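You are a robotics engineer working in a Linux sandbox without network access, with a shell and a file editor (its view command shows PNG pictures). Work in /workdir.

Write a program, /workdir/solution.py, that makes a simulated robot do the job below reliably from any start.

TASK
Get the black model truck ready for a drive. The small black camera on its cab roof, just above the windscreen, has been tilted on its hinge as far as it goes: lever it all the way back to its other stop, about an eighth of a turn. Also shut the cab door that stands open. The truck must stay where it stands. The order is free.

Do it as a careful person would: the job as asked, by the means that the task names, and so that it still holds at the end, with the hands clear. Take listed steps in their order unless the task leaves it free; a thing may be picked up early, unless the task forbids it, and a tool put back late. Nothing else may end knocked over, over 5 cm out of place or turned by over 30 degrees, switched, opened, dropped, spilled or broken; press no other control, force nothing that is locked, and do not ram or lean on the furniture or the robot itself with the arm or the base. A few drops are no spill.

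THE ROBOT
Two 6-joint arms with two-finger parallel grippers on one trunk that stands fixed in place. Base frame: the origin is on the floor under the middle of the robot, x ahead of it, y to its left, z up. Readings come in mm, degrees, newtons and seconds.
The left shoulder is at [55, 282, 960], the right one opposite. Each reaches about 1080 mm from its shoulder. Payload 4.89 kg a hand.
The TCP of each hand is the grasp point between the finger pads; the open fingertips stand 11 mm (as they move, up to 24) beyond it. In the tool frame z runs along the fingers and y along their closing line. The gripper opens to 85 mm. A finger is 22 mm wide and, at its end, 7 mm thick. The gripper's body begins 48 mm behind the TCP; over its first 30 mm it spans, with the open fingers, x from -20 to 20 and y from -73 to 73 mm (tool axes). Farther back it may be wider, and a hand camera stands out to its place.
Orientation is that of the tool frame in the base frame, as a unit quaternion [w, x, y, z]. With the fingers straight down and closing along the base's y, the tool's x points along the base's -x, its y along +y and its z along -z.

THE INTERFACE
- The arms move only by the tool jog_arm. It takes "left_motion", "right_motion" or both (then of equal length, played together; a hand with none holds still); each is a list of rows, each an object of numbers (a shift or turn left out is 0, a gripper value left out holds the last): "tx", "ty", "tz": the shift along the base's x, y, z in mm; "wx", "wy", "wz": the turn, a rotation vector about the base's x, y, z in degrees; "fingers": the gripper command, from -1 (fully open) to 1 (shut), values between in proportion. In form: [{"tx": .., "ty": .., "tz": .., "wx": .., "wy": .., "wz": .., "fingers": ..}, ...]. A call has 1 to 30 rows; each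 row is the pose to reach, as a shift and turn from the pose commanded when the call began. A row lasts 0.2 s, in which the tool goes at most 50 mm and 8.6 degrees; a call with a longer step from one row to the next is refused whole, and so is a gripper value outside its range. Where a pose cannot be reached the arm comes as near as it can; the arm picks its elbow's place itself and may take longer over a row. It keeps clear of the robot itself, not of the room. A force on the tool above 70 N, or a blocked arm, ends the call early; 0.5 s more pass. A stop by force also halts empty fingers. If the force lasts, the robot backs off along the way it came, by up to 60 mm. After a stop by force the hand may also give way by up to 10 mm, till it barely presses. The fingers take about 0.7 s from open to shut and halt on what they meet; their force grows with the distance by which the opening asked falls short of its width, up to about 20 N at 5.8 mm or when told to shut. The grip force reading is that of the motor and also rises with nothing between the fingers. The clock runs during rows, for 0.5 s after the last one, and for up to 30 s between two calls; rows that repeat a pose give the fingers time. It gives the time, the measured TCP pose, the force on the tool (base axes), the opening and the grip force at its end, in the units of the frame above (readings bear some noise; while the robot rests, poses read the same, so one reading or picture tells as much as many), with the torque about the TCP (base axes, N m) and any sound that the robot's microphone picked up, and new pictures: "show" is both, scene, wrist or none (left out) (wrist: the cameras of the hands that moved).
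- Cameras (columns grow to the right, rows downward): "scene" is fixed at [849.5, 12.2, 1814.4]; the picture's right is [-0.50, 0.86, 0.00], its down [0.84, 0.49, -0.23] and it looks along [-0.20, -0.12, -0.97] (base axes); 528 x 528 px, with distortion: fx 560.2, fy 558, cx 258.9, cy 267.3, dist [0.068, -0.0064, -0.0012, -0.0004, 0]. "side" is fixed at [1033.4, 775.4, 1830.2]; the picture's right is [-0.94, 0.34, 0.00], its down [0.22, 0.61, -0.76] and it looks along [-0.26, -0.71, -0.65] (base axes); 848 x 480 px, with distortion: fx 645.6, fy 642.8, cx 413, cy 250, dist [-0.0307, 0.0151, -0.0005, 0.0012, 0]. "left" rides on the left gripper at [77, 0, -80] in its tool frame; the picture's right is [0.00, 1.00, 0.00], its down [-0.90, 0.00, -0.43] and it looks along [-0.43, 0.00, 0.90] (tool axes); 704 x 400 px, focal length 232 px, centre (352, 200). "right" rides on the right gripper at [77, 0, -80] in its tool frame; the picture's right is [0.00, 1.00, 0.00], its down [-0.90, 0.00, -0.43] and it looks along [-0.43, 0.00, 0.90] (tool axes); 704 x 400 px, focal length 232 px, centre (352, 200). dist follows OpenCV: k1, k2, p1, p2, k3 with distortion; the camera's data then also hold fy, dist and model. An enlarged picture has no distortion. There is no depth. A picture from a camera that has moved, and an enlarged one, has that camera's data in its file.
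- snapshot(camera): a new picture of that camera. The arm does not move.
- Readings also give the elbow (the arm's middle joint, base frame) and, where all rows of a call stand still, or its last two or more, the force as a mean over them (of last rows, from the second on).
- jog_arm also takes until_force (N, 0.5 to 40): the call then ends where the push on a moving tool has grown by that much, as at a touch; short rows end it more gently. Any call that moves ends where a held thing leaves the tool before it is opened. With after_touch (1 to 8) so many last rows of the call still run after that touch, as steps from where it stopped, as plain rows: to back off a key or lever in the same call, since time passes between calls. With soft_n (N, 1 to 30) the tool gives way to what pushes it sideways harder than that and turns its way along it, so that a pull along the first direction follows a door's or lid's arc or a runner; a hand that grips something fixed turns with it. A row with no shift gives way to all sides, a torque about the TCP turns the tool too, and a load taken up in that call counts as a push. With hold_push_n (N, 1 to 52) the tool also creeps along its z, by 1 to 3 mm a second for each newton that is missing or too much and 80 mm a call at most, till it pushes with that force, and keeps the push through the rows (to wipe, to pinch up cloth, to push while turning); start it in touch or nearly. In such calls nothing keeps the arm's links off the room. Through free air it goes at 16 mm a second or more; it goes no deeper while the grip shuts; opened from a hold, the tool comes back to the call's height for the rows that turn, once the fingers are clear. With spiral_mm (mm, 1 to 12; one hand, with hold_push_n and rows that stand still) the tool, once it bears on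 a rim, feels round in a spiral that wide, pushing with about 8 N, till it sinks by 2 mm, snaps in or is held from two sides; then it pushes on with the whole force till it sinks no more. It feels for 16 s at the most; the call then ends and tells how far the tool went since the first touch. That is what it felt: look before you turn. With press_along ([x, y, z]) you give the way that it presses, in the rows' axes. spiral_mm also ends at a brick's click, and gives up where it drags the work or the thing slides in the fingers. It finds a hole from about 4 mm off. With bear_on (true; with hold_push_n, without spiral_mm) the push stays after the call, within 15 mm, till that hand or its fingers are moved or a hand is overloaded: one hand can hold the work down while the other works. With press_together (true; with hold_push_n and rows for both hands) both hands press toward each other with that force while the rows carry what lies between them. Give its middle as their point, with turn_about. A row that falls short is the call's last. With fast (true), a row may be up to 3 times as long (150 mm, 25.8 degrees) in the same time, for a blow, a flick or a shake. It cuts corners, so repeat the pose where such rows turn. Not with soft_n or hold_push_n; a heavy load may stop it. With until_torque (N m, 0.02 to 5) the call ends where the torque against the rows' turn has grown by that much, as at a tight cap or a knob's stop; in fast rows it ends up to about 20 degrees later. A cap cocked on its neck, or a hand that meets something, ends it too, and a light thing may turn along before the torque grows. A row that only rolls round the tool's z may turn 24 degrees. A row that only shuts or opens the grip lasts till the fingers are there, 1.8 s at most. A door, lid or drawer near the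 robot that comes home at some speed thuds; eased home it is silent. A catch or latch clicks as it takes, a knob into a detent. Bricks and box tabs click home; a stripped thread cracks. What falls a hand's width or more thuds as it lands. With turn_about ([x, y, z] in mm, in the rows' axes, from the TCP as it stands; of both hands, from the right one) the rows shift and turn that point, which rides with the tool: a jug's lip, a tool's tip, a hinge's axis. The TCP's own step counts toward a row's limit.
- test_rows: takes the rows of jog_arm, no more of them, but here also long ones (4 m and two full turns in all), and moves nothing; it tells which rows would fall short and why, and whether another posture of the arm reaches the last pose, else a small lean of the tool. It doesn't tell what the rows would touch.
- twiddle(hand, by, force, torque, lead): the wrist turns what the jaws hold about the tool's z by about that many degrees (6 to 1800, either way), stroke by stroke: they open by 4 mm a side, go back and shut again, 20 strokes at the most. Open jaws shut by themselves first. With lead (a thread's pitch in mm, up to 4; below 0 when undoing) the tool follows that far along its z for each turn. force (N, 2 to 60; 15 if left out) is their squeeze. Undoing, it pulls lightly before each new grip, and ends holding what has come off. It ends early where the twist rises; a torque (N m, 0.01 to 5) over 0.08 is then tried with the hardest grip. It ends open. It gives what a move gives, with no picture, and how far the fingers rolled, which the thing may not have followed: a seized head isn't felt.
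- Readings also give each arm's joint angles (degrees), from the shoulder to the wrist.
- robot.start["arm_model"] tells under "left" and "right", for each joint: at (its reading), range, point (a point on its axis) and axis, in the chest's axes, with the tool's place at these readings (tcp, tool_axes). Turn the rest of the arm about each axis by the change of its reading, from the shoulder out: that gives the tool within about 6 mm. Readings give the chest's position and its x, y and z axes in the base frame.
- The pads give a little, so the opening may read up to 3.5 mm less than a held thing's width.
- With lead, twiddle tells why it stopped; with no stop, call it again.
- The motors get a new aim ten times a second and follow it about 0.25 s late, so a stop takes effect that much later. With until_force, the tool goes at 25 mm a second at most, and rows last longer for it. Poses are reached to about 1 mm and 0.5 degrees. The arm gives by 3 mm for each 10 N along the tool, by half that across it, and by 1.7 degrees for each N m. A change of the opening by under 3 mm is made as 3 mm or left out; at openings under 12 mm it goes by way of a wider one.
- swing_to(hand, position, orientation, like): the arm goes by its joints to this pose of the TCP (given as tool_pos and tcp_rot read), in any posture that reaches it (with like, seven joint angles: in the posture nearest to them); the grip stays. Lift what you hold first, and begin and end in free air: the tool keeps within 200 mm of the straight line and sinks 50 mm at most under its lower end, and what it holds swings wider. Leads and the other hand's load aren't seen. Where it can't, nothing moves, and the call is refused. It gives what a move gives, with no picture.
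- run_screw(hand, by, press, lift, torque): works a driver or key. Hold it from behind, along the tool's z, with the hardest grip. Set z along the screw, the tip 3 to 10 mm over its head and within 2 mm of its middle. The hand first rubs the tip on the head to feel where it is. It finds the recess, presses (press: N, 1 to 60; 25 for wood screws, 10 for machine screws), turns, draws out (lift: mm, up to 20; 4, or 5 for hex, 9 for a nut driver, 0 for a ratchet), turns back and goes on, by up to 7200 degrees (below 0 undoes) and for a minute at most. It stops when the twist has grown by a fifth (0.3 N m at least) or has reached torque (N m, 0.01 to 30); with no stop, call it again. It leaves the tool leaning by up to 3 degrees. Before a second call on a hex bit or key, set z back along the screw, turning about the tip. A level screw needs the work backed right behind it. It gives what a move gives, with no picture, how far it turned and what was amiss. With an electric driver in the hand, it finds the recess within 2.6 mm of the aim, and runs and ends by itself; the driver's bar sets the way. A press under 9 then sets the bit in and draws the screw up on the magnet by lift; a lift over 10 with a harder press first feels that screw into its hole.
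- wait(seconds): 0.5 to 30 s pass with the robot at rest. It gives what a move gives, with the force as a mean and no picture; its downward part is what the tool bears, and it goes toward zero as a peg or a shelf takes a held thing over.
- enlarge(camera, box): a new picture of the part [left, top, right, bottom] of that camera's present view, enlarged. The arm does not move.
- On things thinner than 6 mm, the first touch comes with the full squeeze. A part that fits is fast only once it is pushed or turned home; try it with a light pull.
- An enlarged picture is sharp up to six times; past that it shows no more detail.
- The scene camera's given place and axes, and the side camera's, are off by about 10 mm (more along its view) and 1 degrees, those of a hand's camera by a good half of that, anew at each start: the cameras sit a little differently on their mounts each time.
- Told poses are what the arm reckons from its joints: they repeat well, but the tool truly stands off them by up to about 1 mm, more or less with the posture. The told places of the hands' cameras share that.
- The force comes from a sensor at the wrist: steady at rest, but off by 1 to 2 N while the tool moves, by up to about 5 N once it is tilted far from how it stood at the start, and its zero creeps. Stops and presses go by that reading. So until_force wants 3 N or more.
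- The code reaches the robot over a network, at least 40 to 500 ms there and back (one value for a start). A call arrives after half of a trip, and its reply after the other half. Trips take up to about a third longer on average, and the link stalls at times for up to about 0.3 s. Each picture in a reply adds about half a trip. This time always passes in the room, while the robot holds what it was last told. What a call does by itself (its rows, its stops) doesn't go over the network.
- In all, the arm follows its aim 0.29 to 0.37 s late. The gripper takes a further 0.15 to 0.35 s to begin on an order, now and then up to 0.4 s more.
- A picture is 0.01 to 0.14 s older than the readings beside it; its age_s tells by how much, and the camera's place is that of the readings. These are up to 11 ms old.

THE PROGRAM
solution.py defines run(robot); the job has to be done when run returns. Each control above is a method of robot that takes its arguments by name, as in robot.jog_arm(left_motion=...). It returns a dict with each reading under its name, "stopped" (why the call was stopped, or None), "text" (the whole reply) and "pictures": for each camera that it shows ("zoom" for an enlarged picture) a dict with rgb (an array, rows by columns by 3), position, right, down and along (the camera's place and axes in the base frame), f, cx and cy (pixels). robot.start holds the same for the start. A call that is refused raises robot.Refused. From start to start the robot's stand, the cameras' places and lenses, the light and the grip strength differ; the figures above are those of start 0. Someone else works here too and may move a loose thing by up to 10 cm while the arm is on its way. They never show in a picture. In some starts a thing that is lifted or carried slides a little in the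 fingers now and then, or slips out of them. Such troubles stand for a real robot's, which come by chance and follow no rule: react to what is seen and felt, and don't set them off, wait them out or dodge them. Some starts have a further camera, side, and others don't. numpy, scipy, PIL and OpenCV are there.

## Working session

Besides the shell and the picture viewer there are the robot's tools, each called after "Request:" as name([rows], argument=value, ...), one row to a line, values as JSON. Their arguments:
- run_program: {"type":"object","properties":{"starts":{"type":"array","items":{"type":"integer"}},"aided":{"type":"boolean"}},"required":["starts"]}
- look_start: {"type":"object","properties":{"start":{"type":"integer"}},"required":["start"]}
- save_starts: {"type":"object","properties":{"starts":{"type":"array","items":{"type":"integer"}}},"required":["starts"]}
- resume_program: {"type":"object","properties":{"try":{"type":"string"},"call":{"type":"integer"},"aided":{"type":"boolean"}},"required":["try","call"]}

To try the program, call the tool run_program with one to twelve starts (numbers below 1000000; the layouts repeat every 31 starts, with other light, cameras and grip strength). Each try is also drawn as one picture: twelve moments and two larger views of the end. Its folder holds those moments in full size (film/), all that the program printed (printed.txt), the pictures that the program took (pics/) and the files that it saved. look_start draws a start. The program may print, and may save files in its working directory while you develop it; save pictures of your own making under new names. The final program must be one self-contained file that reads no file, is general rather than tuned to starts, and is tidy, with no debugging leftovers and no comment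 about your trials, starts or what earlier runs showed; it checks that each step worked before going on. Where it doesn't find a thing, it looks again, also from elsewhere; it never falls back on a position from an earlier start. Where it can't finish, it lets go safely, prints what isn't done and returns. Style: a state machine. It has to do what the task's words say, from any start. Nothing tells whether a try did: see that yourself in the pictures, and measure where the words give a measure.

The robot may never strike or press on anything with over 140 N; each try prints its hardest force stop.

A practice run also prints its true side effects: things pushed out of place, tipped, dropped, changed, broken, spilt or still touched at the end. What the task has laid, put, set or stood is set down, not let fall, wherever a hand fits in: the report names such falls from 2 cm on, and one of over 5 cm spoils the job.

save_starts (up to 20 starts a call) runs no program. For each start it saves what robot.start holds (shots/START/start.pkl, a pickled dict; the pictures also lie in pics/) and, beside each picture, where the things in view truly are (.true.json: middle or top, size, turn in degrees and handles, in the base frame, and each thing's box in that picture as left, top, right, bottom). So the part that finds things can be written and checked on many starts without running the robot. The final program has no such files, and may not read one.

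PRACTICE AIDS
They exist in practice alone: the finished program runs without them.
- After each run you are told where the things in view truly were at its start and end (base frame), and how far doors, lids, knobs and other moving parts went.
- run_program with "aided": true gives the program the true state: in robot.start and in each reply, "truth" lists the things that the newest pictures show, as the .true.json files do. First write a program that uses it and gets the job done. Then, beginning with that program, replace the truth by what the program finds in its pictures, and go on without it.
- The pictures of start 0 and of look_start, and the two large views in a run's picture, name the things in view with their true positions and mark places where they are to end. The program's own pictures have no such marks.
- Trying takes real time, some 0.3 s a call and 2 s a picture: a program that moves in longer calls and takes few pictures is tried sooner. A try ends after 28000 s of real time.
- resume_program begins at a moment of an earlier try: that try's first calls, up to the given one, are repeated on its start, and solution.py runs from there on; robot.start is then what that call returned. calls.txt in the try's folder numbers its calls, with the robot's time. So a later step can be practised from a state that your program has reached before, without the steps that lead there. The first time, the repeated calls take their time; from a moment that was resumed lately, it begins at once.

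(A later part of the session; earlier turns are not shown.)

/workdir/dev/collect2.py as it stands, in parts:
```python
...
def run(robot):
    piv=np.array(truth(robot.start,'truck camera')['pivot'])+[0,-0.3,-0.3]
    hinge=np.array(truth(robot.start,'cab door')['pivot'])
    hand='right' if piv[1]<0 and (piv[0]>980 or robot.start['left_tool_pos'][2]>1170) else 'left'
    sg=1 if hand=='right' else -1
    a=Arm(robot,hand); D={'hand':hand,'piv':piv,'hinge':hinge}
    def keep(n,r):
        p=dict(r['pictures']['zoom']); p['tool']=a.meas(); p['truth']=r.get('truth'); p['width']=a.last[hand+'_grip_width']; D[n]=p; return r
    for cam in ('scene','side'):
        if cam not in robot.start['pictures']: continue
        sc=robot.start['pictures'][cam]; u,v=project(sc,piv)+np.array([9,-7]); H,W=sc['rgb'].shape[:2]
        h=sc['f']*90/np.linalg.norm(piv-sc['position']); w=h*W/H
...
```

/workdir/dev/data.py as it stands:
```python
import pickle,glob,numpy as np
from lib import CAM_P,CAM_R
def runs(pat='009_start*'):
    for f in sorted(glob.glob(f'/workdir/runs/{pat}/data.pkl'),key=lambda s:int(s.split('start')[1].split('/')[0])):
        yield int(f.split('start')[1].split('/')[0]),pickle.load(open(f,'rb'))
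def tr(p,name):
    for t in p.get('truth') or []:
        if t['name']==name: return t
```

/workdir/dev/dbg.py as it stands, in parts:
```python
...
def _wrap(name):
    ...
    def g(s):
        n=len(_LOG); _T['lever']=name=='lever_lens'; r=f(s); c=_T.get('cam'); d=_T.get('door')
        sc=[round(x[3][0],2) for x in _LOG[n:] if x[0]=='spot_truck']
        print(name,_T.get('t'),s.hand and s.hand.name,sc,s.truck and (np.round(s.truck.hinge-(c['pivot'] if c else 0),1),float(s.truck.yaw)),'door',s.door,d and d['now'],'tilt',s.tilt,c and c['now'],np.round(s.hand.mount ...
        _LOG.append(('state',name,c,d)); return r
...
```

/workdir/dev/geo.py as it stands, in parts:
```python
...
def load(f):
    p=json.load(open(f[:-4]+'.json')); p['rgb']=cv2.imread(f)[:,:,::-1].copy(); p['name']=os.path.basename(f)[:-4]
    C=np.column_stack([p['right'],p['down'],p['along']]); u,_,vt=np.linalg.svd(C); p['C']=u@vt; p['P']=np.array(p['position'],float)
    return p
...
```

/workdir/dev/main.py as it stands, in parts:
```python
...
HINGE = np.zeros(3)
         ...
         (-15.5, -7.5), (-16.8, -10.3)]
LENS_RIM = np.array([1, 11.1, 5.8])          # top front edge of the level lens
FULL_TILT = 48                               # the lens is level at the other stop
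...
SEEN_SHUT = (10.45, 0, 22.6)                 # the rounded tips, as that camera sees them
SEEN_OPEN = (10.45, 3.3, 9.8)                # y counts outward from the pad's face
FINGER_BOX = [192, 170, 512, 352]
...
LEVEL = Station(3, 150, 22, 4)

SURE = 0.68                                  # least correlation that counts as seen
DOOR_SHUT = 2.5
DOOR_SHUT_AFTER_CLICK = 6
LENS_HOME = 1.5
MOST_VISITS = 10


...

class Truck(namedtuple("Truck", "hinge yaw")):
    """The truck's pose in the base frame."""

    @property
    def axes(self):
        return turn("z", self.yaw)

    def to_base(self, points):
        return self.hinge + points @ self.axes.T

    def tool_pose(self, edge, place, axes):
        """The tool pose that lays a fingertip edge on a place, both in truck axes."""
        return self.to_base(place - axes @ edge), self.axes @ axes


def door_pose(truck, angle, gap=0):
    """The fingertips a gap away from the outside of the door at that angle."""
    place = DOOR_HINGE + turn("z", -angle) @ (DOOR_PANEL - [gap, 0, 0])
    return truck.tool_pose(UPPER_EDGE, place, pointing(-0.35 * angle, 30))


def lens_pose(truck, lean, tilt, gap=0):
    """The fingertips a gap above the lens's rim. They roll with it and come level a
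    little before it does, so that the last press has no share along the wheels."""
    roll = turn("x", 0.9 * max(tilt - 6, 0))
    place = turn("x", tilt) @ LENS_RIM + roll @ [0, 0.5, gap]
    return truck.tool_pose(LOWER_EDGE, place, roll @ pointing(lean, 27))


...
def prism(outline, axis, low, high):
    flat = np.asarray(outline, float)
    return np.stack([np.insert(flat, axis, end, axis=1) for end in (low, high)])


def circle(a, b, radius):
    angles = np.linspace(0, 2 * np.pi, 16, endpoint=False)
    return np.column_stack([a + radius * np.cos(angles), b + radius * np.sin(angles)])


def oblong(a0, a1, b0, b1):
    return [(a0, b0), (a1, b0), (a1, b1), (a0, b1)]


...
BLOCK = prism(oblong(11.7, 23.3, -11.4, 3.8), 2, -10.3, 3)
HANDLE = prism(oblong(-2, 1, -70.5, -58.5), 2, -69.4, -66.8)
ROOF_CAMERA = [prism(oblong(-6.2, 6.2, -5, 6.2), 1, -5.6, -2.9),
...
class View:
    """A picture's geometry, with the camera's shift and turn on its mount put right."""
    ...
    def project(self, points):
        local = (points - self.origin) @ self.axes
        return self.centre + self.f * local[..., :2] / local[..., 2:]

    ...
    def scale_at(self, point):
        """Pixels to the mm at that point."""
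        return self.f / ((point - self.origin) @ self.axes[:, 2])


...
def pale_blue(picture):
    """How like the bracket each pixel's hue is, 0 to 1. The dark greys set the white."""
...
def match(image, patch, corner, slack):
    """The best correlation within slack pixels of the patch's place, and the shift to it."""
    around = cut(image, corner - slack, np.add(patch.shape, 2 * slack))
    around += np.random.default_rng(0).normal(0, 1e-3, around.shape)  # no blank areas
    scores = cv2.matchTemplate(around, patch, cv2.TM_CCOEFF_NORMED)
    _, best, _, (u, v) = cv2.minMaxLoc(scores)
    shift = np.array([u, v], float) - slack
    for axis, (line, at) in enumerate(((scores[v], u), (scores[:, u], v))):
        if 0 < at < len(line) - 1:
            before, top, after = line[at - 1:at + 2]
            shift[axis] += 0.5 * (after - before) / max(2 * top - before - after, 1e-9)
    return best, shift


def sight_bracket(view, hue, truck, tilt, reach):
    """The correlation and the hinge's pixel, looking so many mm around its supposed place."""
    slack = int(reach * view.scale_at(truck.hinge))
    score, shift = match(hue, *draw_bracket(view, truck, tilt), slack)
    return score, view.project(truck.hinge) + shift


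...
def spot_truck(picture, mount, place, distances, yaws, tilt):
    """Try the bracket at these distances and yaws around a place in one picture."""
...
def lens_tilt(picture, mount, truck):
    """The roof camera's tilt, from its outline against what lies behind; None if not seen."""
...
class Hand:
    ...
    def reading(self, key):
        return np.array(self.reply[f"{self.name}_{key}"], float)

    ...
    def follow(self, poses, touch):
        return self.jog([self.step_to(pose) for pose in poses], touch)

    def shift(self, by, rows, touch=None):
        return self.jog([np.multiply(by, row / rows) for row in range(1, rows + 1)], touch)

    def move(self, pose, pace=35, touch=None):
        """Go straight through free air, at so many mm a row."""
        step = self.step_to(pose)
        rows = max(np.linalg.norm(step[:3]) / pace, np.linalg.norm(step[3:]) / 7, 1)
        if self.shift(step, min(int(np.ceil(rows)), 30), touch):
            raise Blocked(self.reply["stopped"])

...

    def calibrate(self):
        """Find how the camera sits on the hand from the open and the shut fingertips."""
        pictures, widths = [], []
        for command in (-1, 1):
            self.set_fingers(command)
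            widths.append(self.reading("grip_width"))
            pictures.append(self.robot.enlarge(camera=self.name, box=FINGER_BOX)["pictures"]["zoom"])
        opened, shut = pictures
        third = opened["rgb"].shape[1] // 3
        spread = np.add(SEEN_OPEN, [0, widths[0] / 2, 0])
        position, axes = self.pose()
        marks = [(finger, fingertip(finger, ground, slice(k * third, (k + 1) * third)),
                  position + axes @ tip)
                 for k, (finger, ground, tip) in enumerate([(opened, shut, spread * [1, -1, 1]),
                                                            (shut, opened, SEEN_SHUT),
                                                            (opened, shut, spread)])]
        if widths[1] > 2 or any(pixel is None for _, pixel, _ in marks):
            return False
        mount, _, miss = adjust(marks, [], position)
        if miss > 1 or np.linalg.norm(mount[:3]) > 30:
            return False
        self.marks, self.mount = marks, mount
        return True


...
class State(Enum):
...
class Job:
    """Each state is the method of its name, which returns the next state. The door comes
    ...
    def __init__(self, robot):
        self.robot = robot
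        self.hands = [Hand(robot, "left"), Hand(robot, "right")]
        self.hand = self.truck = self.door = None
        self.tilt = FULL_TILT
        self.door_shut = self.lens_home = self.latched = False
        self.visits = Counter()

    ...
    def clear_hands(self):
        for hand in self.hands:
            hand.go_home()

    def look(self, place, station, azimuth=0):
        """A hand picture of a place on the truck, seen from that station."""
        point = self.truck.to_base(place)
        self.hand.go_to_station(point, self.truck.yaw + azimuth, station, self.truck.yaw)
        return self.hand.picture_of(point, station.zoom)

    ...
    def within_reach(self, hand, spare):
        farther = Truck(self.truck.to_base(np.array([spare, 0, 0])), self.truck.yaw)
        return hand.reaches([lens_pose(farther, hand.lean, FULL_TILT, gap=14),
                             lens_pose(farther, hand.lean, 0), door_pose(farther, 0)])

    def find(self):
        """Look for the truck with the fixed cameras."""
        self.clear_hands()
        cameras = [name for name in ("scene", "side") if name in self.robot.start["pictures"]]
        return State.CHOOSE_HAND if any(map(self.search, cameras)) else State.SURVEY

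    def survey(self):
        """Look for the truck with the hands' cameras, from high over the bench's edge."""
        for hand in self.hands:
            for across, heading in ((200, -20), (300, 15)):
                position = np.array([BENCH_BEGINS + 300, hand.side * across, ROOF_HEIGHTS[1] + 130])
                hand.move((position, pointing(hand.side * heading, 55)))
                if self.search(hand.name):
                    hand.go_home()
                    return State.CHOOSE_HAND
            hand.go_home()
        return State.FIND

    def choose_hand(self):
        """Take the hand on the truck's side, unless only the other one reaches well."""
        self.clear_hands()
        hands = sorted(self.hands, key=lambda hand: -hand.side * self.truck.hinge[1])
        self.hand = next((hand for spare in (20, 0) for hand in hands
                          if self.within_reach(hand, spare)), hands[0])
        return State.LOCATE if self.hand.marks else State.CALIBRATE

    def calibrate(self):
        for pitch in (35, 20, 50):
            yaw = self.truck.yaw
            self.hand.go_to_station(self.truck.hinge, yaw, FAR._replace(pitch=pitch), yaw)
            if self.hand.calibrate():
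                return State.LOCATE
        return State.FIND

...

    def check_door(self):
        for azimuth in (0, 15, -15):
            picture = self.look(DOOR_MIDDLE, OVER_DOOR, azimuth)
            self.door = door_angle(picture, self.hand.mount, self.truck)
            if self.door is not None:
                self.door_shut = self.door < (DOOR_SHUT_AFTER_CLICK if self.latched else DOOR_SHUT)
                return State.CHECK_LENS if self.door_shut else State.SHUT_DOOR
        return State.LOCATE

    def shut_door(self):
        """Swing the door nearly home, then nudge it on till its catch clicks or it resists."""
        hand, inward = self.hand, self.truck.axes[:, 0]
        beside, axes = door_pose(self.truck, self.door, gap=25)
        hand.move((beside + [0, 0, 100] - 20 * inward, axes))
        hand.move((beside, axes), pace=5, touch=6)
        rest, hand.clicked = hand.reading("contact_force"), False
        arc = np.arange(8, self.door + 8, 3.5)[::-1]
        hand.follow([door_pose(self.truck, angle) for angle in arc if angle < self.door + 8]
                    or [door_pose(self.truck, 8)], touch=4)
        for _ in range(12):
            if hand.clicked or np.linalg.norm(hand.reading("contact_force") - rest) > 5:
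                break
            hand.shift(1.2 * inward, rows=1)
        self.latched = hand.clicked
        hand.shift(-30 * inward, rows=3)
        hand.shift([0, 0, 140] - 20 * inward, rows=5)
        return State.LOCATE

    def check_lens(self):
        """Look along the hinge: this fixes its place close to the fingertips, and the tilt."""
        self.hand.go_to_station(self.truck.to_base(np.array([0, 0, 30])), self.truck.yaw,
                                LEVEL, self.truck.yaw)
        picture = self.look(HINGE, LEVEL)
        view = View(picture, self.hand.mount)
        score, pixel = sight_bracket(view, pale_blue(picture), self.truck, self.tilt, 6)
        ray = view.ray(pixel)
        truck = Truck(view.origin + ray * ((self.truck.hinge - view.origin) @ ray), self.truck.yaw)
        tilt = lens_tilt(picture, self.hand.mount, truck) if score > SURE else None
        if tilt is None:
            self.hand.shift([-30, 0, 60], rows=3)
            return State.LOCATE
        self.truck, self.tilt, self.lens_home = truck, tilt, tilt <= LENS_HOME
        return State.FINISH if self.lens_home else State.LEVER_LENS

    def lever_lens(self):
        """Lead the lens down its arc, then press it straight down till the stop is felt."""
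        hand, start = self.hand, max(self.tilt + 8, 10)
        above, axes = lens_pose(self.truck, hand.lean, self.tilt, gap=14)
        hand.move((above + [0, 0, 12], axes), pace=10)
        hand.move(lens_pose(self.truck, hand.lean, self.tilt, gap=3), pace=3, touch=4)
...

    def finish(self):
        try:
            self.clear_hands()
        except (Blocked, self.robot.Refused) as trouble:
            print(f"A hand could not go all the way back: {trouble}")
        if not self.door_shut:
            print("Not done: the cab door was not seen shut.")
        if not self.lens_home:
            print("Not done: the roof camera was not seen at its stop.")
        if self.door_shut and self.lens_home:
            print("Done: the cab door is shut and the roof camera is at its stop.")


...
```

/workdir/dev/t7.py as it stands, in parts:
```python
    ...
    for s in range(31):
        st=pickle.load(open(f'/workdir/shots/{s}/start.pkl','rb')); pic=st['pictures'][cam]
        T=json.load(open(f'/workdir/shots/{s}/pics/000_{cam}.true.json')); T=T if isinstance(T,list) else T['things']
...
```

```bash
cd /workdir && python - <<'EOF'
s=open('dev/main.py').read()
def rep(a,b):
    global s
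    assert s.count(a)==1,a
    s=s.replace(a,b)
rep("SEEN_OPEN = (10.45, 3.3, 9.8) ","SEEN_OPEN = (10.45, 3.6, 9.8) ")
rep("HANDLE = prism(oblong(-2, 1, -70.5, -58.5), 2, -69.4, -66.8)","HANDLE = prism(oblong(-0.3, 2.7, -70.5, -58.5), 2, -68.4, -65.8)")
rep("""    around += np.random.default_rng(0).normal(0, 1e-3, around.shape)  # no blank areas
""","""    around[::2, ::2] += 0.002                # a blank area has no defined correlation
""")
a=s.index("    def find(self):"); b=s.index("    def survey(self):")
s=s[:a]+'''    def find(self):
        """Look for the truck with the fixed cameras; pass over those that led nowhere."""
        self.clear_hands()
        cameras = [name for name in ("scene", "side") if name in self.robot.start["pictures"]]
        spent = (self.visits[State.FIND] - 1) // 2 % (len(cameras) + 1)
        return State.CHOOSE_HAND if any(map(self.search, cameras[spent:])) else State.SURVEY

'''+s[b:]
a=s.index("    def choose_hand(self):"); b=s.index("    def calibrate(self):\n        for pitch")
s=s[:a]+'''    def choose_hand(self):
        """Take the hand on the truck's side, unless the other one has more reach to spare."""
        self.clear_hands()
        hands = sorted(self.hands, key=lambda hand: -hand.side * self.truck.hinge[1])
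        for spare in (20, 0, -40):
            for hand in hands:
                if self.within_reach(hand, spare):
                    self.hand = hand
                    return State.LOCATE if hand.marks else State.CALIBRATE
        print("Neither hand reaches the place where the truck was seen.")
        return State.FIND

'''+s[b:]
rep("""    def calibrate(self):
        for pitch in (35, 20, 50):
            yaw = self.truck.yaw
""","""    def calibrate(self):
        \"\"\"Calibrate high over the bench, where the fingers stand against the far wall.\"\"\"
        yaw = self.truck.yaw
        for pitch in (35, 20, 50):
""")
rep("""    def check_door(self):
""","""    def check_door(self):
        \"\"\"Read the door's angle from its handle.\"\"\"
""")
a=s.index("    def shut_door(self):"); b=s.index("    def finish(self):")
s=s[:a]+'''    def shut_door(self):
        """Swing the door nearly home, then nudge it on till its catch clicks or it resists."""
        hand, inward = self.hand, self.truck.axes[:, 0]
        beside, axes = door_pose(self.truck, self.door, gap=25)
        hand.move((beside + [0, 0, 100] - 20 * inward, axes))
        hand.move((beside, axes), pace=5, touch=6)
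        rest, hand.clicked = hand.reading("contact_force"), False
        swing = [door_pose(self.truck, angle) for angle in arc(self.door + 5, DOOR_AJAR, 3.5)]
        if not hand.follow(swing, touch=4):
            for _ in range(12):
                if hand.clicked or np.linalg.norm(hand.reading("contact_force") - rest) > 5:
                    break
                hand.shift(1.2 * inward, rows=1)
        self.latched = hand.clicked
        hand.shift(-30 * inward, rows=3)
        hand.shift([0, 0, 140] - 20 * inward, rows=5)
        return State.LOCATE

    def check_lens(self):
        """Look along the hinge: this gives the tilt, and the hinge's place more exactly."""
        picture = self.look(HINGE, LEVEL)
        view = View(picture, self.hand.mount)
        score, pixel = sight_bracket(view, pale_blue(picture), self.truck, self.tilt, 6)
        ray = view.ray(pixel)
        truck = Truck(view.origin + ray * ((self.truck.hinge - view.origin) @ ray), self.truck.yaw)
        tilt = lens_tilt(picture, self.hand.mount, truck) if score > SURE else None
        if tilt is None:
            return State.LOCATE
        self.truck, self.tilt, self.lens_home = truck, tilt, tilt <= LENS_HOME
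        return State.FINISH if self.lens_home else State.LEVER_LENS

    def lever_lens(self):
        """Lead the lens down its arc, then press it straight down till the stop is felt."""
        hand, truck = self.hand, self.truck
        above, axes = lens_pose(truck, hand.lean, self.tilt, gap=14)
        hand.move((above + [0, 0, 12], axes), pace=10, touch=8)
        hand.move(lens_pose(truck, hand.lean, self.tilt, gap=3), pace=3, touch=4)
        swing = [lens_pose(truck, hand.lean, tilt) for tilt in arc(self.tilt, LENS_ALMOST, 2.5)]
        if not hand.follow(swing, touch=5):
            hand.shift([0, 0, -5.6], rows=14, touch=3)
        hand.shift([0, 0, 3], rows=6)
        hand.shift([0, 0, 20], rows=3)
        return State.CHECK_LENS

'''+s[b:]
rep("""    def finish(self):
""","""    def finish(self):
        \"\"\"Take the hands clear and tell how the job stands.\"\"\"
""")
rep('''class Truck(namedtuple''','''def arc(start, end, step):
    """Falling angles from about start to end; only end if start is below it already."""
    return np.arange(end, max(start, end) + step / 2, step)[::-1]


class Truck(namedtuple''')
rep("0.9 * max(tilt - 6, 0)","0.9 * max(tilt - LENS_ALMOST, 0)")
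rep("""DOOR_SHUT = 2.5
DOOR_SHUT_AFTER_CLICK = 6
LENS_HOME = 1.5
MOST_VISITS = 10
""","""DOOR_AJAR = 8                                # from here on the door is shut by feel
DOOR_SHUT = 2                                # the largest angle that counts as shut
DOOR_SHUT_AFTER_CLICK = 4
LENS_ALMOST = 6                              # from here on the lens is pressed by feel
LENS_HOME = 1.5                              # the largest tilt that counts as at the stop
MOST_VISITS = 10                             # to any one state, before the job is given up
""")
open('dev/main.py','w').write(s)
EOF
cd dev && cat > t9.py <<'EOF'
import main as m, numpy as np, pickle, glob,cv2
from data import *
def blank(p,t,mount):
    v=m.View(p,mount); c=v.project(t.hinge+[2,-3,-6]); r=27*v.scale_at(t.hinge); im=p['rgb'].copy()
    col=np.percentile(im.reshape(-1,3),20,axis=0); cv2.circle(im,tuple(c.astype(int)),int(r),col.tolist(),-1); return dict(p,rgb=im)
for f in sorted(glob.glob('/workdir/runs/01[23]_*/log.pkl')):
    out=[]
    for x in pickle.load(open(f,'rb')):
        if x[0]=='spot_truck' and len(out)<2:
            sc,t=m.spot_truck(*x[1]); s2,t2=m.spot_truck(blank(x[1][0],t,x[1][1]),*x[1][1:]); out.append((round(sc,2),round(s2,2)))
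    print(f.split('/')[3],out)
for s,D in runs():
    p=D['side']; v=m.View(p); pl=D['piv']
    slant=np.linalg.norm(pl-v.origin)/(v.origin[2]-pl[2]); far,near=slant*(v.origin[2]-np.array(m.ROOF_HEIGHTS))
    a=(np.zeros(6),pl,np.exp(np.arange(np.log(near),np.log(far),0.1)),np.arange(-180,180,12),48)
    sc,t=m.spot_truck(p,*a); print(s,'side',round(sc,2),round(m.spot_truck(blank(p,t,np.zeros(6)),*a)[0],2),end='; ')
cv2.imwrite('/workdir/m1.png',pickle.load(open('/workdir/runs/009_start13/data.pkl','rb'))['side']['rgb'][:,:,::-1])
EOF
python t9.py
```

```text
012_start1 [(0.87, 0.54), (0.89, 0.64)]
012_start3 [(0.86, 0.51), (0.9, 0.62)]
012_start5 [(0.87, 0.48), (0.89, 0.59)]
013_start0 [(0.86, 0.5), (0.91, 0.61)]
013_start11 [(0.87, 0.55), (0.89, 0.61)]
013_start13 [(0.85, 0.58), (0.9, 0.62)]
013_start19 [(0.87, 0.59), (0.9, 0.62)]
013_start2 [(0.87, 0.57), (0.88, 0.62)]
013_start6 [(0.81, 0.53), (0.9, 0.6)]
013_start9 [(0.79, 0.56), (0.87, 0.61)]
1 side 0.88 0.56; 3 side 0.87 0.57; 5 side 0.79 0.6; 6 side 0.8 0.48; 9 side 0.76 0.58; 11 side 0.87 0.57; 13 side 0.61 0.55; 19 side 0.81 0.57; 
```

View /workdir/m1.png

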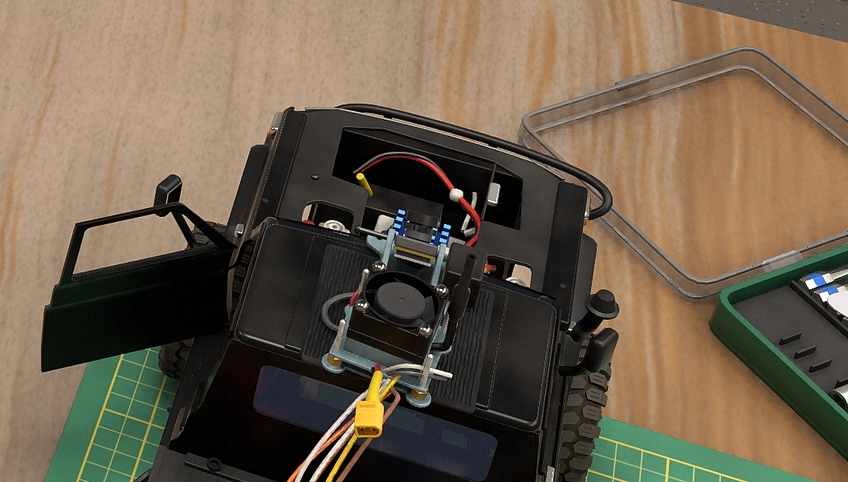

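```bash
cd /workdir && sed -i 's/^SURE = 0.68 /SURE = 0.7  /' dev/main.py && python - <<'EOF'
import pickle
F={4:'survey',12:'survey',7:'side lens_short',8:'door_short',10:'find_off door_off',14:'lens_off+',15:'lens_off-'}
d={tuple(pickle.load(open(f'shots/{s}/start.pkl','rb'))['left_tool_pos']):f for s,f in F.items()}
d={tuple(round(float(x)/3) for x in k):v for k,v in d.items()}
open('dev/fault.py','w').write('''
_F=%r
_run=run
def run(robot):
    p=np.array(robot.start['left_tool_pos'])/3; f=min(_F.items(),key=lambda kv:np.linalg.norm(p-kv[0]))[1]; print('FAULT',f)
    n=Counter(); S=Job.search; A=arc; SH=Hand.shift
    def search(s,c):
        if 'survey' in f and c in('scene','side') or 'side' in f and c=='scene': return False
        r=S(s,c); print('   search',c,r)
        if r and 'find_off' in f and not n['f']: n['f']=1; s.truck=Truck(s.truck.hinge+[-70,70,0],s.truck.yaw+10)
        return r
    Job.search=search
    D=Job.shut_door; L=Job.lever_lens; FO=Hand.follow
    def door(s):
        n['d']+=1
        if 'door_off' in f and n['d']==1: s.truck=Truck(s.truck.hinge+[30,20,0],s.truck.yaw)
        if 'door_short' in f and n['d']<3: Hand.follow=lambda h,ps,touch: FO(h,ps[:-4] if n['d']==1 else ps,touch) or True
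        try: return D(s)
        finally: Hand.follow=FO
    def lever(s):
        n['l']+=1
        if 'lens_off' in f and n['l']==1: s.truck=Truck(s.truck.hinge+[0,35 if '+' in f else -35,0],s.truck.yaw)
        if 'lens_short' in f and n['l']<3: Hand.follow=lambda h,ps,touch: FO(h,ps[:-4] if n['l']==1 else ps,touch) or True
        try: return L(s)
        finally: Hand.follow=FO
    Job.shut_door=door; Job.lever_lens=lever
    _run(robot)
'''%d)
s=open('dev/dbg.py').read()
s=s.replace("_T['lever']=name=='lever_lens'; ","")
s=s.replace(",np.round(s.hand.mount,1) if name in('calibrate','locate') else '')",")")
s=s.replace("(np.round(s.truck.hinge-(c['pivot'] if c else 0),1),float(s.truck.yaw))","np.round(np.append(s.truck.hinge-(c['pivot'] if c else 0),s.truck.yaw),1).tolist()")
s=s.replace("        print(name,","        if name not in('choose_hand','calibrate'): print(name,")
open('dev/dbg.py','w').write(s)
EOF
cat dev/main.py dev/dbg.py dev/fault.py > solution.py
```

```text
(no output)
```

Request:
run_program(starts=[4,12,7,8,10,14,15], aided=true)

```text
start 4: the program ran to its end; ended at 71 s after 50 calls; force stops 0; side effects: none; picture: runs/015_start4/film.png
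truly, at the start (base frame, mm): truck camera middle [1001.0, 42.0, 938.0], turned to 48.0 degrees (shut 0.0, open 48.0); cab door middle [909.0, 54.0, 862.0], turned to 50.0 degrees (shut 0.0, open 65.0); radio aerial middle [923.0, -127.0, 859.0], turned to 0.6 degrees (shut -45.0, open 3.0)
truly, at the end (base frame, mm): truck camera middle [1001.0, 42.0, 936.0], turned to -0.0 degrees (shut 0.0, open 48.0); cab door middle [941.0, 40.0, 862.0], turned to 0.0 degrees (shut 0.0, open 65.0); radio aerial middle [923.0, -129.0, 858.0], turned to 1.1 degrees (shut -45.0, open 3.0)
truly, parts that move: truck camera turns from 0 (shut) to 48 (open) degrees: 48 at the start, -0 to 48 on the way, -0 at the end; cab door turns from 0 (shut) to 65 (open) degrees: 50 at the start, 0 to 50 on the way, 0 at the end; radio aerial turns from -45 (shut) to 3 (open) degrees: 0.6 at the start, 0.6 to 1.1 on the way, 1.1 at the end; cooling fan turns from 0 (shut) to 360 (open) degrees: 0 at the start, 0 to 0 on the way, -0 at the end; video aerial turns from -50 (shut) to 50 (open) degrees: 0 at the start, 0 to 0 on the way, 0 at the end; video lead turns from -50 (shut) to 50 (open) degrees: 0 at the start, 0 to 0.1 on the way, 0.1 at the end; cab door turns from 0 (shut) to 65 (open) degrees: 50 at the start, 0 to 50 on the way, 0 at the end; video loom turns from -25 (shut) to 25 (open) degrees: -0 at the start, -0 to -0 on the way, -0 at the end
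FAULT survey
find None None [] None door None 50.0 tilt 48 48.0
   search left True
survey 7.2 None [0.87] [-14.7, 11.4, 1.3, 0.0] door None 50.0 tilt 48 48.0
locate 20.1 left [0.9] [1.6, 0.3, -1.3, -0.5] door None 50.0 tilt 48 48.0
check_door 21.9 left [] [1.6, 0.3, -1.3, -0.5] door 49.0 50.0 tilt 48 48.0
       click [[-0.2, 0.2, 0.9]]
shut_door 39.1 left [] [1.6, 0.3, -1.3, -0.5] door 49.0 0.0 tilt 48 48.0
locate 44.3 left [0.89] [1.4, 0.2, -1.3, -0.5] door 49.0 0.0 tilt 48 48.0
check_door 46.9 left [] [1.4, 0.2, -1.3, -0.5] door 0.5 0.0 tilt 48 48.0
check_lens 49.5 left [] [1.5, 0.2, -1.0, -0.5] door 0.5 0.0 tilt 48.0 48.0
      stopped in row 8 (left hand): the force on the too None [[-0.3, 0.3, 2.3]]
lever_lens 64.2 left [] [1.5, 2.2, -1.0, -0.5] door 0.5 0.0 tilt 48.0 -0.0
check_lens 65.2 left [] [1.5, 0.1, -0.7, -0.5] door 0.5 0.0 tilt -0.5 -0.0
Done: the cab door is shut and the roof camera is at its stop.

start 12: the program ran to its end; ended at 71 s after 50 calls; force stops 0; side effects: none; picture: runs/015_start12/film.png
truly, at the start (base frame, mm): truck camera middle [951.0, -8.0, 938.0], turned to 48.0 degrees (shut 0.0, open 48.0); cab door middle [859.0, 4.0, 862.0], turned to 50.0 degrees (shut 0.0, open 65.0); radio aerial middle [872.0, -177.0, 859.0], turned to 0.6 degrees (shut -45.0, open 3.0)
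truly, at the end (base frame, mm): truck camera middle [951.0, -6.0, 936.0], turned to -0.0 degrees (shut 0.0, open 48.0); cab door middle [891.0, -8.0, 862.0], turned to 0.0 degrees (shut 0.0, open 65.0); radio aerial middle [873.0, -177.0, 858.0], turned to 1.1 degrees (shut -45.0, open 3.0)
truly, parts that move: truck camera turns from 0 (shut) to 48 (open) degrees: 48 at the start, -0 to 48 on the way, -0 at the end; cab door turns from 0 (shut) to 65 (open) degrees: 50 at the start, 0 to 50 on the way, 0 at the end; radio aerial turns from -45 (shut) to 3 (open) degrees: 0.6 at the start, 0.6 to 1.1 on the way, 1.1 at the end; video aerial turns from -50 (shut) to 50 (open) degrees: 0 at the start, 0 to 0 on the way, 0 at the end; cooling fan turns from 0 (shut) to 360 (open) degrees: 0 at the start, 0 to 0 on the way, -0 at the end; video lead turns from -50 (shut) to 50 (open) degrees: 0 at the start, 0 to 0.1 on the way, 0.1 at the end; cab door turns from 0 (shut) to 65 (open) degrees: 50 at the start, 0 to 50 on the way, 0 at the end; video loom turns from -25 (shut) to 25 (open) degrees: -0 at the start, -0 to -0 on the way, -0 at the end
FAULT survey
find None None [] None door None 50.0 tilt 48 48.0
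   search left True
survey 6.9 None [0.83] [-14.4, 8.4, 17.1, 0.0] door None 50.0 tilt 48 48.0
locate 19.8 right [0.9] [0.6, 0.1, -1.0, 0.0] door None 50.0 tilt 48 48.0
check_door 22.0 right [] [0.6, 0.1, -1.0, 0.0] door 49.5 50.0 tilt 48 48.0
       click [[-1.4, 0.1, -0.2]]
shut_door 39.8 right [] [0.6, 0.1, -1.0, 0.0] door 49.5 0.0 tilt 48 48.0
locate 45.0 right [0.9] [0.7, -0.1, -0.9, 0.0] door 49.5 0.0 tilt 48 48.0
check_door 47.3 right [] [0.7, -0.1, -0.9, 0.0] door -0.5 0.0 tilt 48 48.0
check_lens 49.2 right [] [0.7, -0.1, -0.7, 0.0] door -0.5 0.0 tilt 47.5 48.0
      stopped in row 9 (right hand): the force on the to None [[-0.1, -0.1, 1.1]]
lever_lens 64.6 right [] [0.7, -0.1, -0.7, 0.0] door -0.5 0.0 tilt 47.5 -0.0
check_lens 65.5 right [] [0.7, -0.1, -0.9, 0.0] door -0.5 0.0 tilt -1.0 -0.0
Done: the cab door is shut and the roof camera is at its stop.

start 7: the program ran to its end; ended at 88 s after 52 calls; force stops 0; side effects: none; picture: runs/015_start7/film.png
truly, at the start (base frame, mm): truck camera middle [1001.0, 42.0, 938.0], turned to 48.0 degrees (shut 0.0, open 48.0); cab door middle [909.0, 54.0, 862.0], turned to 50.0 degrees (shut 0.0, open 65.0)
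truly, at the end (base frame, mm): truck camera middle [1001.0, 43.0, 936.0], turned to 2.6 degrees (shut 0.0, open 48.0); cab door middle [941.0, 42.0, 862.0], turned to 0.0 degrees (shut 0.0, open 65.0)
truly, parts that move: truck camera turns from 0 (shut) to 48 (open) degrees: 48 at the start, 2.6 to 48 on the way, 2.6 at the end; cab door turns from 0 (shut) to 65 (open) degrees: 50 at the start, 0 to 50 on the way, 0 at the end; cab door turns from 0 (shut) to 65 (open) degrees: 50 at the start, 0 to 50 on the way, 0 at the end; video aerial turns from -50 (shut) to 50 (open) degrees: 0 at the start, 0 to 0 on the way, -0 at the end; cooling fan turns from 0 (shut) to 360 (open) degrees: 0 at the start, 0 to 0 on the way, -0 at the end; video lead turns from -50 (shut) to 50 (open) degrees: 0 at the start, 0 to 0.1 on the way, 0.1 at the end; video loom turns from -25 (shut) to 25 (open) degrees: -0 at the start, -0 to -0 on the way, -0 at the end; motor lead turns from 0 (shut) to 60 (open) degrees: -0 at the start, -0 to -0 on the way, -0 at the end
FAULT side lens_short
   search side True
find None None [0.76] [1.3, 7.6, 19.4, 0.0] door None 50.0 tilt 48 48.0
locate 19.9 left [0.89] [1.9, -0.8, -0.9, -0.5] door None 50.0 tilt 48 48.0
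check_door 22.4 left [] [1.9, -0.8, -0.9, -0.5] door 49.0 50.0 tilt 48 48.0
       click [[-0.6, -0.1, -2.1]]
shut_door 41.6 left [] [1.9, -0.8, -0.9, -0.5] door 49.0 0.0 tilt 48 48.0
locate 48.1 left [0.9] [0.9, -1.0, -0.9, -0.5] door 49.0 0.0 tilt 48 48.0
check_door 51.4 left [] [0.9, -1.0, -0.9, -0.5] door 0.0 0.0 tilt 48 48.0
check_lens 54.5 left [] [0.9, -1.0, -0.6, -0.5] door 0.0 0.0 tilt 48.0 48.0
lever_lens 67.4 left [] [0.9, 0.0, -0.6, -0.5] door 0.0 0.0 tilt 48.0 14.5
check_lens 69.6 left [] [0.9, -0.3, -0.4, -0.5] door 0.0 0.0 tilt 14.0 14.5
lever_lens 80.8 left [] [0.9, -0.3, -0.4, -0.5] door 0.0 0.0 tilt 14.0 2.6
check_lens 82.1 left [] [0.9, -0.2, -0.6, -0.5] door 0.0 0.0 tilt 1.5 2.6
Done: the cab door is shut and the roof camera is at its stop.

start 8: the program ran to its end; ended at 112 s after 76 calls; force stops 0; side effects: none; picture: runs/015_start8/film.png
truly, at the start (base frame, mm): truck camera middle [1001.0, -8.0, 938.0], turned to 48.0 degrees (shut 0.0, open 48.0); cab door middle [909.0, 4.0, 862.0], turned to 50.0 degrees (shut 0.0, open 65.0)
truly, at the end (base frame, mm): truck camera middle [1001.0, -6.0, 936.0], turned to -0.0 degrees (shut 0.0, open 48.0); cab door middle [941.0, -8.0, 862.0], turned to 0.0 degrees (shut 0.0, open 65.0)
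truly, parts that move: truck camera turns from 0 (shut) to 48 (open) degrees: 48 at the start, -0 to 48 on the way, -0 at the end; cab door turns from 0 (shut) to 65 (open) degrees: 50 at the start, 0 to 50 on the way, 0 at the end; cab door turns from 0 (shut) to 65 (open) degrees: 50 at the start, 0 to 50 on the way, 0 at the end; video aerial turns from -50 (shut) to 50 (open) degrees: 0 at the start, 0 to 0 on the way, 0 at the end; cooling fan turns from 0 (shut) to 360 (open) degrees: 0 at the start, 0 to 0 on the way, -0 at the end; video lead turns from -50 (shut) to 50 (open) degrees: 0 at the start, 0 to 0.1 on the way, 0.1 at the end; video loom turns from -25 (shut) to 25 (open) degrees: -0 at the start, -0 to -0 on the way, -0 at the end; motor lead turns from 0 (shut) to 60 (open) degrees: -0 at the start, -0 to -0 on the way, -0 at the end
FAULT door_short
   search scene True
find None None [0.87] [-15.4, 7.4, 23.9, 0.0] door None 50.0 tilt 48 48.0
locate 15.6 right [0.89] [-0.0, 0.6, -1.8, 0.5] door None 50.0 tilt 48 48.0
check_door 18.2 right [] [-0.0, 0.6, -1.8, 0.5] door 50.5 50.0 tilt 48 48.0
shut_door 32.0 right [] [-0.0, 0.6, -1.8, 0.5] door 50.5 21.6 tilt 48 48.0
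locate 37.9 right [0.89] [-0.5, 0.8, -1.8, 0.5] door 50.5 21.6 tilt 48 48.0
check_door 40.4 right [] [-0.5, 0.8, -1.8, 0.5] door 21.5 21.6 tilt 48 48.0
shut_door 53.1 right [] [-0.5, 0.8, -1.8, 0.5] door 21.5 9.6 tilt 48 48.0
locate 59.0 right [0.9] [-0.7, 0.7, -1.6, 0.5] door 21.5 9.6 tilt 48 48.0
check_door 61.5 right [] [-0.7, 0.7, -1.6, 0.5] door 8.5 9.6 tilt 48 48.0
       click [[0.7, -0.4, 0.6]]
shut_door 78.2 right [] [-0.7, 0.7, -1.6, 0.5] door 8.5 0.0 tilt 48 48.0
locate 84.2 right [0.9] [-0.0, 1.0, -2.2, 0.5] door 8.5 0.0 tilt 48 48.0
check_door 86.6 right [] [-0.0, 1.0, -2.2, 0.5] door -1.5 0.0 tilt 48 48.0
check_lens 88.7 right [] [-0.0, 0.8, -2.2, 0.5] door -1.5 0.0 tilt 48.0 48.0
      stopped in row 8 (right hand): the force on the to None [[1.4, 0.0, 1.7]]
lever_lens 104.6 right [] [-0.0, 0.8, -2.2, 0.5] door -1.5 0.0 tilt 48.0 -0.0
check_lens 105.7 right [] [-0.0, 1.0, -2.3, 0.5] door -1.5 0.0 tilt -0.5 -0.0
Done: the cab door is shut and the roof camera is at its stop.

start 10: the program ran to its end; ended at 64 s after 43 calls; force stops 0; side effects: none; picture: runs/015_start10/film.png
truly, at the start (base frame, mm): truck camera middle [1001.0, 42.0, 938.0], turned to 48.0 degrees (shut 0.0, open 48.0); cab door middle [909.0, 54.0, 862.0], turned to 50.0 degrees (shut 0.0, open 65.0); radio aerial middle [923.0, -127.0, 859.0], turned to 0.6 degrees (shut -45.0, open 3.0); motor lead middle [947.0, -65.0, 863.0], turned to -0.0 degrees (shut 0.0, open 60.0)
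truly, at the end (base frame, mm): truck camera middle [1002.0, 40.0, 936.0], turned to -0.0 degrees (shut 0.0, open 48.0); cab door middle [942.0, 38.0, 862.0], turned to 0.0 degrees (shut 0.0, open 65.0); radio aerial middle [922.0, -130.0, 858.0], turned to 1.1 degrees (shut -45.0, open 3.0); motor lead middle [947.0, -68.0, 863.0], turned to -0.0 degrees (shut 0.0, open 60.0)
truly, parts that move: truck camera turns from 0 (shut) to 48 (open) degrees: 48 at the start, -0 to 48 on the way, -0 at the end; cab door turns from 0 (shut) to 65 (open) degrees: 50 at the start, 0 to 50 on the way, 0 at the end; radio aerial turns from -45 (shut) to 3 (open) degrees: 0.6 at the start, 0.6 to 1.1 on the way, 1.1 at the end; motor lead turns from 0 (shut) to 60 (open) degrees: -0 at the start, -0 to -0 on the way, -0 at the end; cab door turns from 0 (shut) to 65 (open) degrees: 50 at the start, 50 to 50 on the way, 50 at the end; cooling fan turns from 0 (shut) to 360 (open) degrees: 0 at the start, 0 to 0 on the way, -0 at the end; video aerial turns from -50 (shut) to 50 (open) degrees: 0 at the start, 0 to 0 on the way, -0 at the end; video lead turns from -50 (shut) to 50 (open) degrees: 0 at the start, 0 to 0.1 on the way, 0.1 at the end
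FAULT find_off door_off
   search scene True
find None None [0.86] [-77.2, 68.6, 2.2, 10.0] door None 50.0 tilt 48 48.0
locate 15.4 left [0.89] [1.0, -0.6, -1.2, -0.5] door None 50.0 tilt 48 48.0
check_door 17.6 left [] [1.0, -0.6, -1.2, -0.5] door 49.0 50.0 tilt 48 48.0
      stopped in row 10 (left hand): the force on the to click [[-1.0, -0.1, 0.1]]
shut_door 31.1 left [] [30.0, 22.4, -1.2, -0.5] door 49.0 0.0 tilt 48 48.0
locate 36.9 left [0.88] [1.1, -0.0, -0.7, -1.0] door 49.0 0.0 tilt 48 48.0
check_door 39.0 left [] [1.1, -0.0, -0.7, -1.0] door -0.5 0.0 tilt 48 48.0
check_lens 41.3 left [] [1.1, -0.1, -1.1, -1.0] door -0.5 0.0 tilt 48.5 48.0
      stopped in row 9 (left hand): the force on the too None [[-0.5, -0.1, 1.3]]
lever_lens 56.9 left [] [1.1, 0.9, -1.1, -1.0] door -0.5 0.0 tilt 48.5 -0.0
check_lens 58.1 left [] [1.1, -0.7, -0.7, -1.0] door -0.5 0.0 tilt -1.0 -0.0
Done: the cab door is shut and the roof camera is at its stop.

start 14: the program ran to its end; ended at 98 s after 66 calls; force stops 0; side effects: none; picture: runs/015_start14/film.png
truly, at the start (base frame, mm): truck camera middle [1001.0, -8.0, 938.0], turned to 48.0 degrees (shut 0.0, open 48.0); cab door middle [909.0, 4.0, 862.0], turned to 50.0 degrees (shut 0.0, open 65.0)
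truly, at the end (base frame, mm): truck camera middle [1001.0, -6.0, 936.0], turned to -0.0 degrees (shut 0.0, open 48.0); cab door middle [941.0, -8.0, 862.0], turned to 0.0 degrees (shut 0.0, open 65.0)
truly, parts that move: truck camera turns from 0 (shut) to 48 (open) degrees: 48 at the start, -0 to 48 on the way, -0 at the end; cab door turns from 0 (shut) to 65 (open) degrees: 50 at the start, 0 to 50 on the way, 0 at the end; cab door turns from 0 (shut) to 65 (open) degrees: 50 at the start, 0 to 50 on the way, 0 at the end; video aerial turns from -50 (shut) to 50 (open) degrees: 0 at the start, 0 to 0 on the way, 0 at the end; cooling fan turns from 0 (shut) to 360 (open) degrees: 0 at the start, 0 to 0 on the way, 0 at the end; video lead turns from -50 (shut) to 50 (open) degrees: 0 at the start, 0 to 0.1 on the way, 0.1 at the end; video loom turns from -25 (shut) to 25 (open) degrees: -0 at the start, -0 to -0 on the way, -0 at the end; motor lead turns from 0 (shut) to 60 (open) degrees: -0 at the start, -0 to -0 on the way, -0 at the end
FAULT lens_off+
   search scene True
find None None [0.88] [-10.0, 7.2, 26.6, 0.0] door None 50.0 tilt 48 48.0
locate 15.2 right [0.91] [0.4, 0.5, -0.3, 0.0] door None 50.0 tilt 48 48.0
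check_door 17.6 right [] [0.4, 0.5, -0.3, 0.0] door 49.0 50.0 tilt 48 48.0
       click [[-1.0, -0.9, -1.2]]
shut_door 36.1 right [] [0.4, 0.5, -0.3, 0.0] door 49.0 0.0 tilt 48 48.0
locate 41.7 right [0.91] [0.4, 0.5, 0.0, 0.5] door 49.0 0.0 tilt 48 48.0
check_door 44.2 right [] [0.4, 0.5, 0.0, 0.5] door 0.0 0.0 tilt 48 48.0
check_lens 47.0 right [] [0.4, 0.3, -0.2, 0.5] door 0.0 0.0 tilt 48.5 48.0
lever_lens 64.2 right [] [0.4, 35.3, -0.2, 0.5] door 0.0 0.0 tilt 48.5 48.0
check_lens 65.4 right [] [0.4, 35.3, -0.2, 0.5] door 0.0 0.0 tilt 48.5 48.0
locate 71.2 right [0.9] [-0.1, 0.1, -0.0, 0.5] door 0.0 0.0 tilt 48.5 48.0
check_door 73.6 right [] [-0.1, 0.1, -0.0, 0.5] door -1.0 0.0 tilt 48.5 48.0
check_lens 75.6 right [] [-0.1, 0.4, -0.0, 0.5] door -1.0 0.0 tilt 47.5 48.0
      stopped in row 8 (right hand): the force on the to None [[-0.7, -1.0, -0.2]]
lever_lens 91.5 right [] [-0.1, 0.4, -0.0, 0.5] door -1.0 0.0 tilt 47.5 -0.0
check_lens 92.6 right [] [-0.1, 0.2, -0.3, 0.5] door -1.0 0.0 tilt -1.5 -0.0
Done: the cab door is shut and the roof camera is at its stop.

start 15: the program ran to its end; ended at 114 s after 66 calls; force stops 0; side effects: none; picture: runs/015_start15/film.png
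truly, at the start (base frame, mm): truck camera middle [951.0, -8.0, 938.0], turned to 48.0 degrees (shut 0.0, open 48.0); cab door middle [859.0, 4.0, 862.0], turned to 50.0 degrees (shut 0.0, open 65.0); radio aerial middle [872.0, -177.0, 859.0], turned to 0.6 degrees (shut -45.0, open 3.0)
truly, at the end (base frame, mm): truck camera middle [951.0, -5.0, 936.0], turned to -0.0 degrees (shut 0.0, open 48.0); cab door middle [891.0, -6.0, 862.0], turned to 0.0 degrees (shut 0.0, open 65.0); radio aerial middle [873.0, -175.0, 858.0], turned to 1.3 degrees (shut -45.0, open 3.0)
truly, parts that move: truck camera turns from 0 (shut) to 48 (open) degrees: 48 at the start, -0 to 48 on the way, -0 at the end; cab door turns from 0 (shut) to 65 (open) degrees: 50 at the start, 0 to 50 on the way, 0 at the end; radio aerial turns from -45 (shut) to 3 (open) degrees: 0.6 at the start, 0.6 to 1.3 on the way, 1.3 at the end; cab door turns from 0 (shut) to 65 (open) degrees: 50 at the start, 0 to 50 on the way, 0 at the end; video aerial turns from -50 (shut) to 50 (open) degrees: 0 at the start, 0 to 0 on the way, 0 at the end; cooling fan turns from 0 (shut) to 360 (open) degrees: 0 at the start, -0.1 to 0 on the way, -0.1 at the end; video lead turns from -50 (shut) to 50 (open) degrees: 0 at the start, 0 to 0.2 on the way, 0.2 at the end; video loom turns from -25 (shut) to 25 (open) degrees: -0 at the start, -0 to -0 on the way, -0 at the end
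FAULT lens_off-
   search scene True
find None None [0.86] [-0.9, -7.0, 12.4, 0.0] door None 50.0 tilt 48 48.0
locate 21.3 right [0.89] [0.4, -0.7, -0.8, 0.0] door None 50.0 tilt 48 48.0
check_door 25.3 right [] [0.4, -0.7, -0.8, 0.0] door 49.5 50.0 tilt 48 48.0
       click [[-0.2, -1.1, 1.0]]
shut_door 46.8 right [] [0.4, -0.7, -0.8, 0.0] door 49.5 0.0 tilt 48 48.0
locate 54.5 right [0.9] [0.8, -0.2, -0.9, 0.5] door 49.5 0.0 tilt 48 48.0
check_door 58.5 right [] [0.8, -0.2, -0.9, 0.5] door -1.0 0.0 tilt 48 48.0
check_lens 61.1 right [] [0.8, -0.3, -0.5, 0.5] door -1.0 0.0 tilt 48.0 48.0
      short [ 0.3 -0.  -2.6 -0.2  0.3  0. ]
      stopped in row 3 (right hand): the force on the to None [[-0.5, -2.7, 3.0]]
lever_lens 73.8 right [] [0.8, -36.3, -0.5, 0.5] door -1.0 0.0 tilt 48.0 48.0
check_lens 76.0 right [] [0.8, -36.3, -0.5, 0.5] door -1.0 0.0 tilt 48.0 48.0
locate 83.7 right [0.89] [-0.0, 0.2, -0.6, 0.5] door -1.0 0.0 tilt 48.0 48.0
check_door 86.7 right [] [-0.0, 0.2, -0.6, 0.5] door -0.5 0.0 tilt 48.0 48.0
check_lens 89.0 right [] [-0.1, 0.2, -0.9, 0.5] door -0.5 0.0 tilt 48.5 48.0
      stopped in row 8 (right hand): the force on the to None [[0.3, -1.1, 1.9]]
lever_lens 106.4 right [] [-0.1, 0.2, -0.9, 0.5] door -0.5 0.0 tilt 48.5 -0.0
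check_lens 107.7 right [] [-0.0, 0.2, -0.6, 0.5] door -0.5 0.0 tilt -0.5 -0.0
Done: the cab door is shut and the roof camera is at its stop.
```

```bash
cd /workdir && python - <<'EOF'
s=open('dev/main.py').read()
def rep(a,b):
    global s
    assert s.count(a)==1,a
    s=s.replace(a,b)
rep("LENS_RIM = np.array([1, 11.1, 5.8])  ","LENS_RIM = np.array([0, 11.1, 5.8])  ")
rep('''    little before it does, so that the last press has no share along the wheels."""
''','''    little before it does, so that the last press has no share along the wheels. Their
    edge lies askew by the lean, and is set to cross the lens's crest at the front."""
''')
rep("roll @ [0, 0.5, gap]","roll @ [0.08 * lean, 0.5, gap]")
rep("self.door_shut = self.lens_home = self.latched = False","self.door_shut = self.lens_home = self.latched = self.stop_felt = False")
rep("""        self.truck, self.tilt, self.lens_home = truck, tilt, tilt <= LENS_HOME
""","""        self.truck, self.tilt = truck, tilt
        self.lens_home = self.stop_felt and tilt <= LENS_HOME
""")
rep("""        if not hand.follow(swing, touch=5):
            hand.shift([0, 0, -5.6], rows=14, touch=3)
""","""        self.stop_felt = hand.follow(swing, touch=5) or hand.shift([0, 0, -5.6], rows=14, touch=3)
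""")
open('dev/main.py','w').write(s)
s=open('dev/dbg.py').read()
s=s.replace("if name not in('choose_hand','calibrate'): print(name,","if name=='check_lens': print('y %.1f'%s.truck.hinge[1],name,")
open('dev/dbg.py','w').write(s)
EOF
cat dev/main.py dev/dbg.py > solution.py
```

```text
(no output)
```

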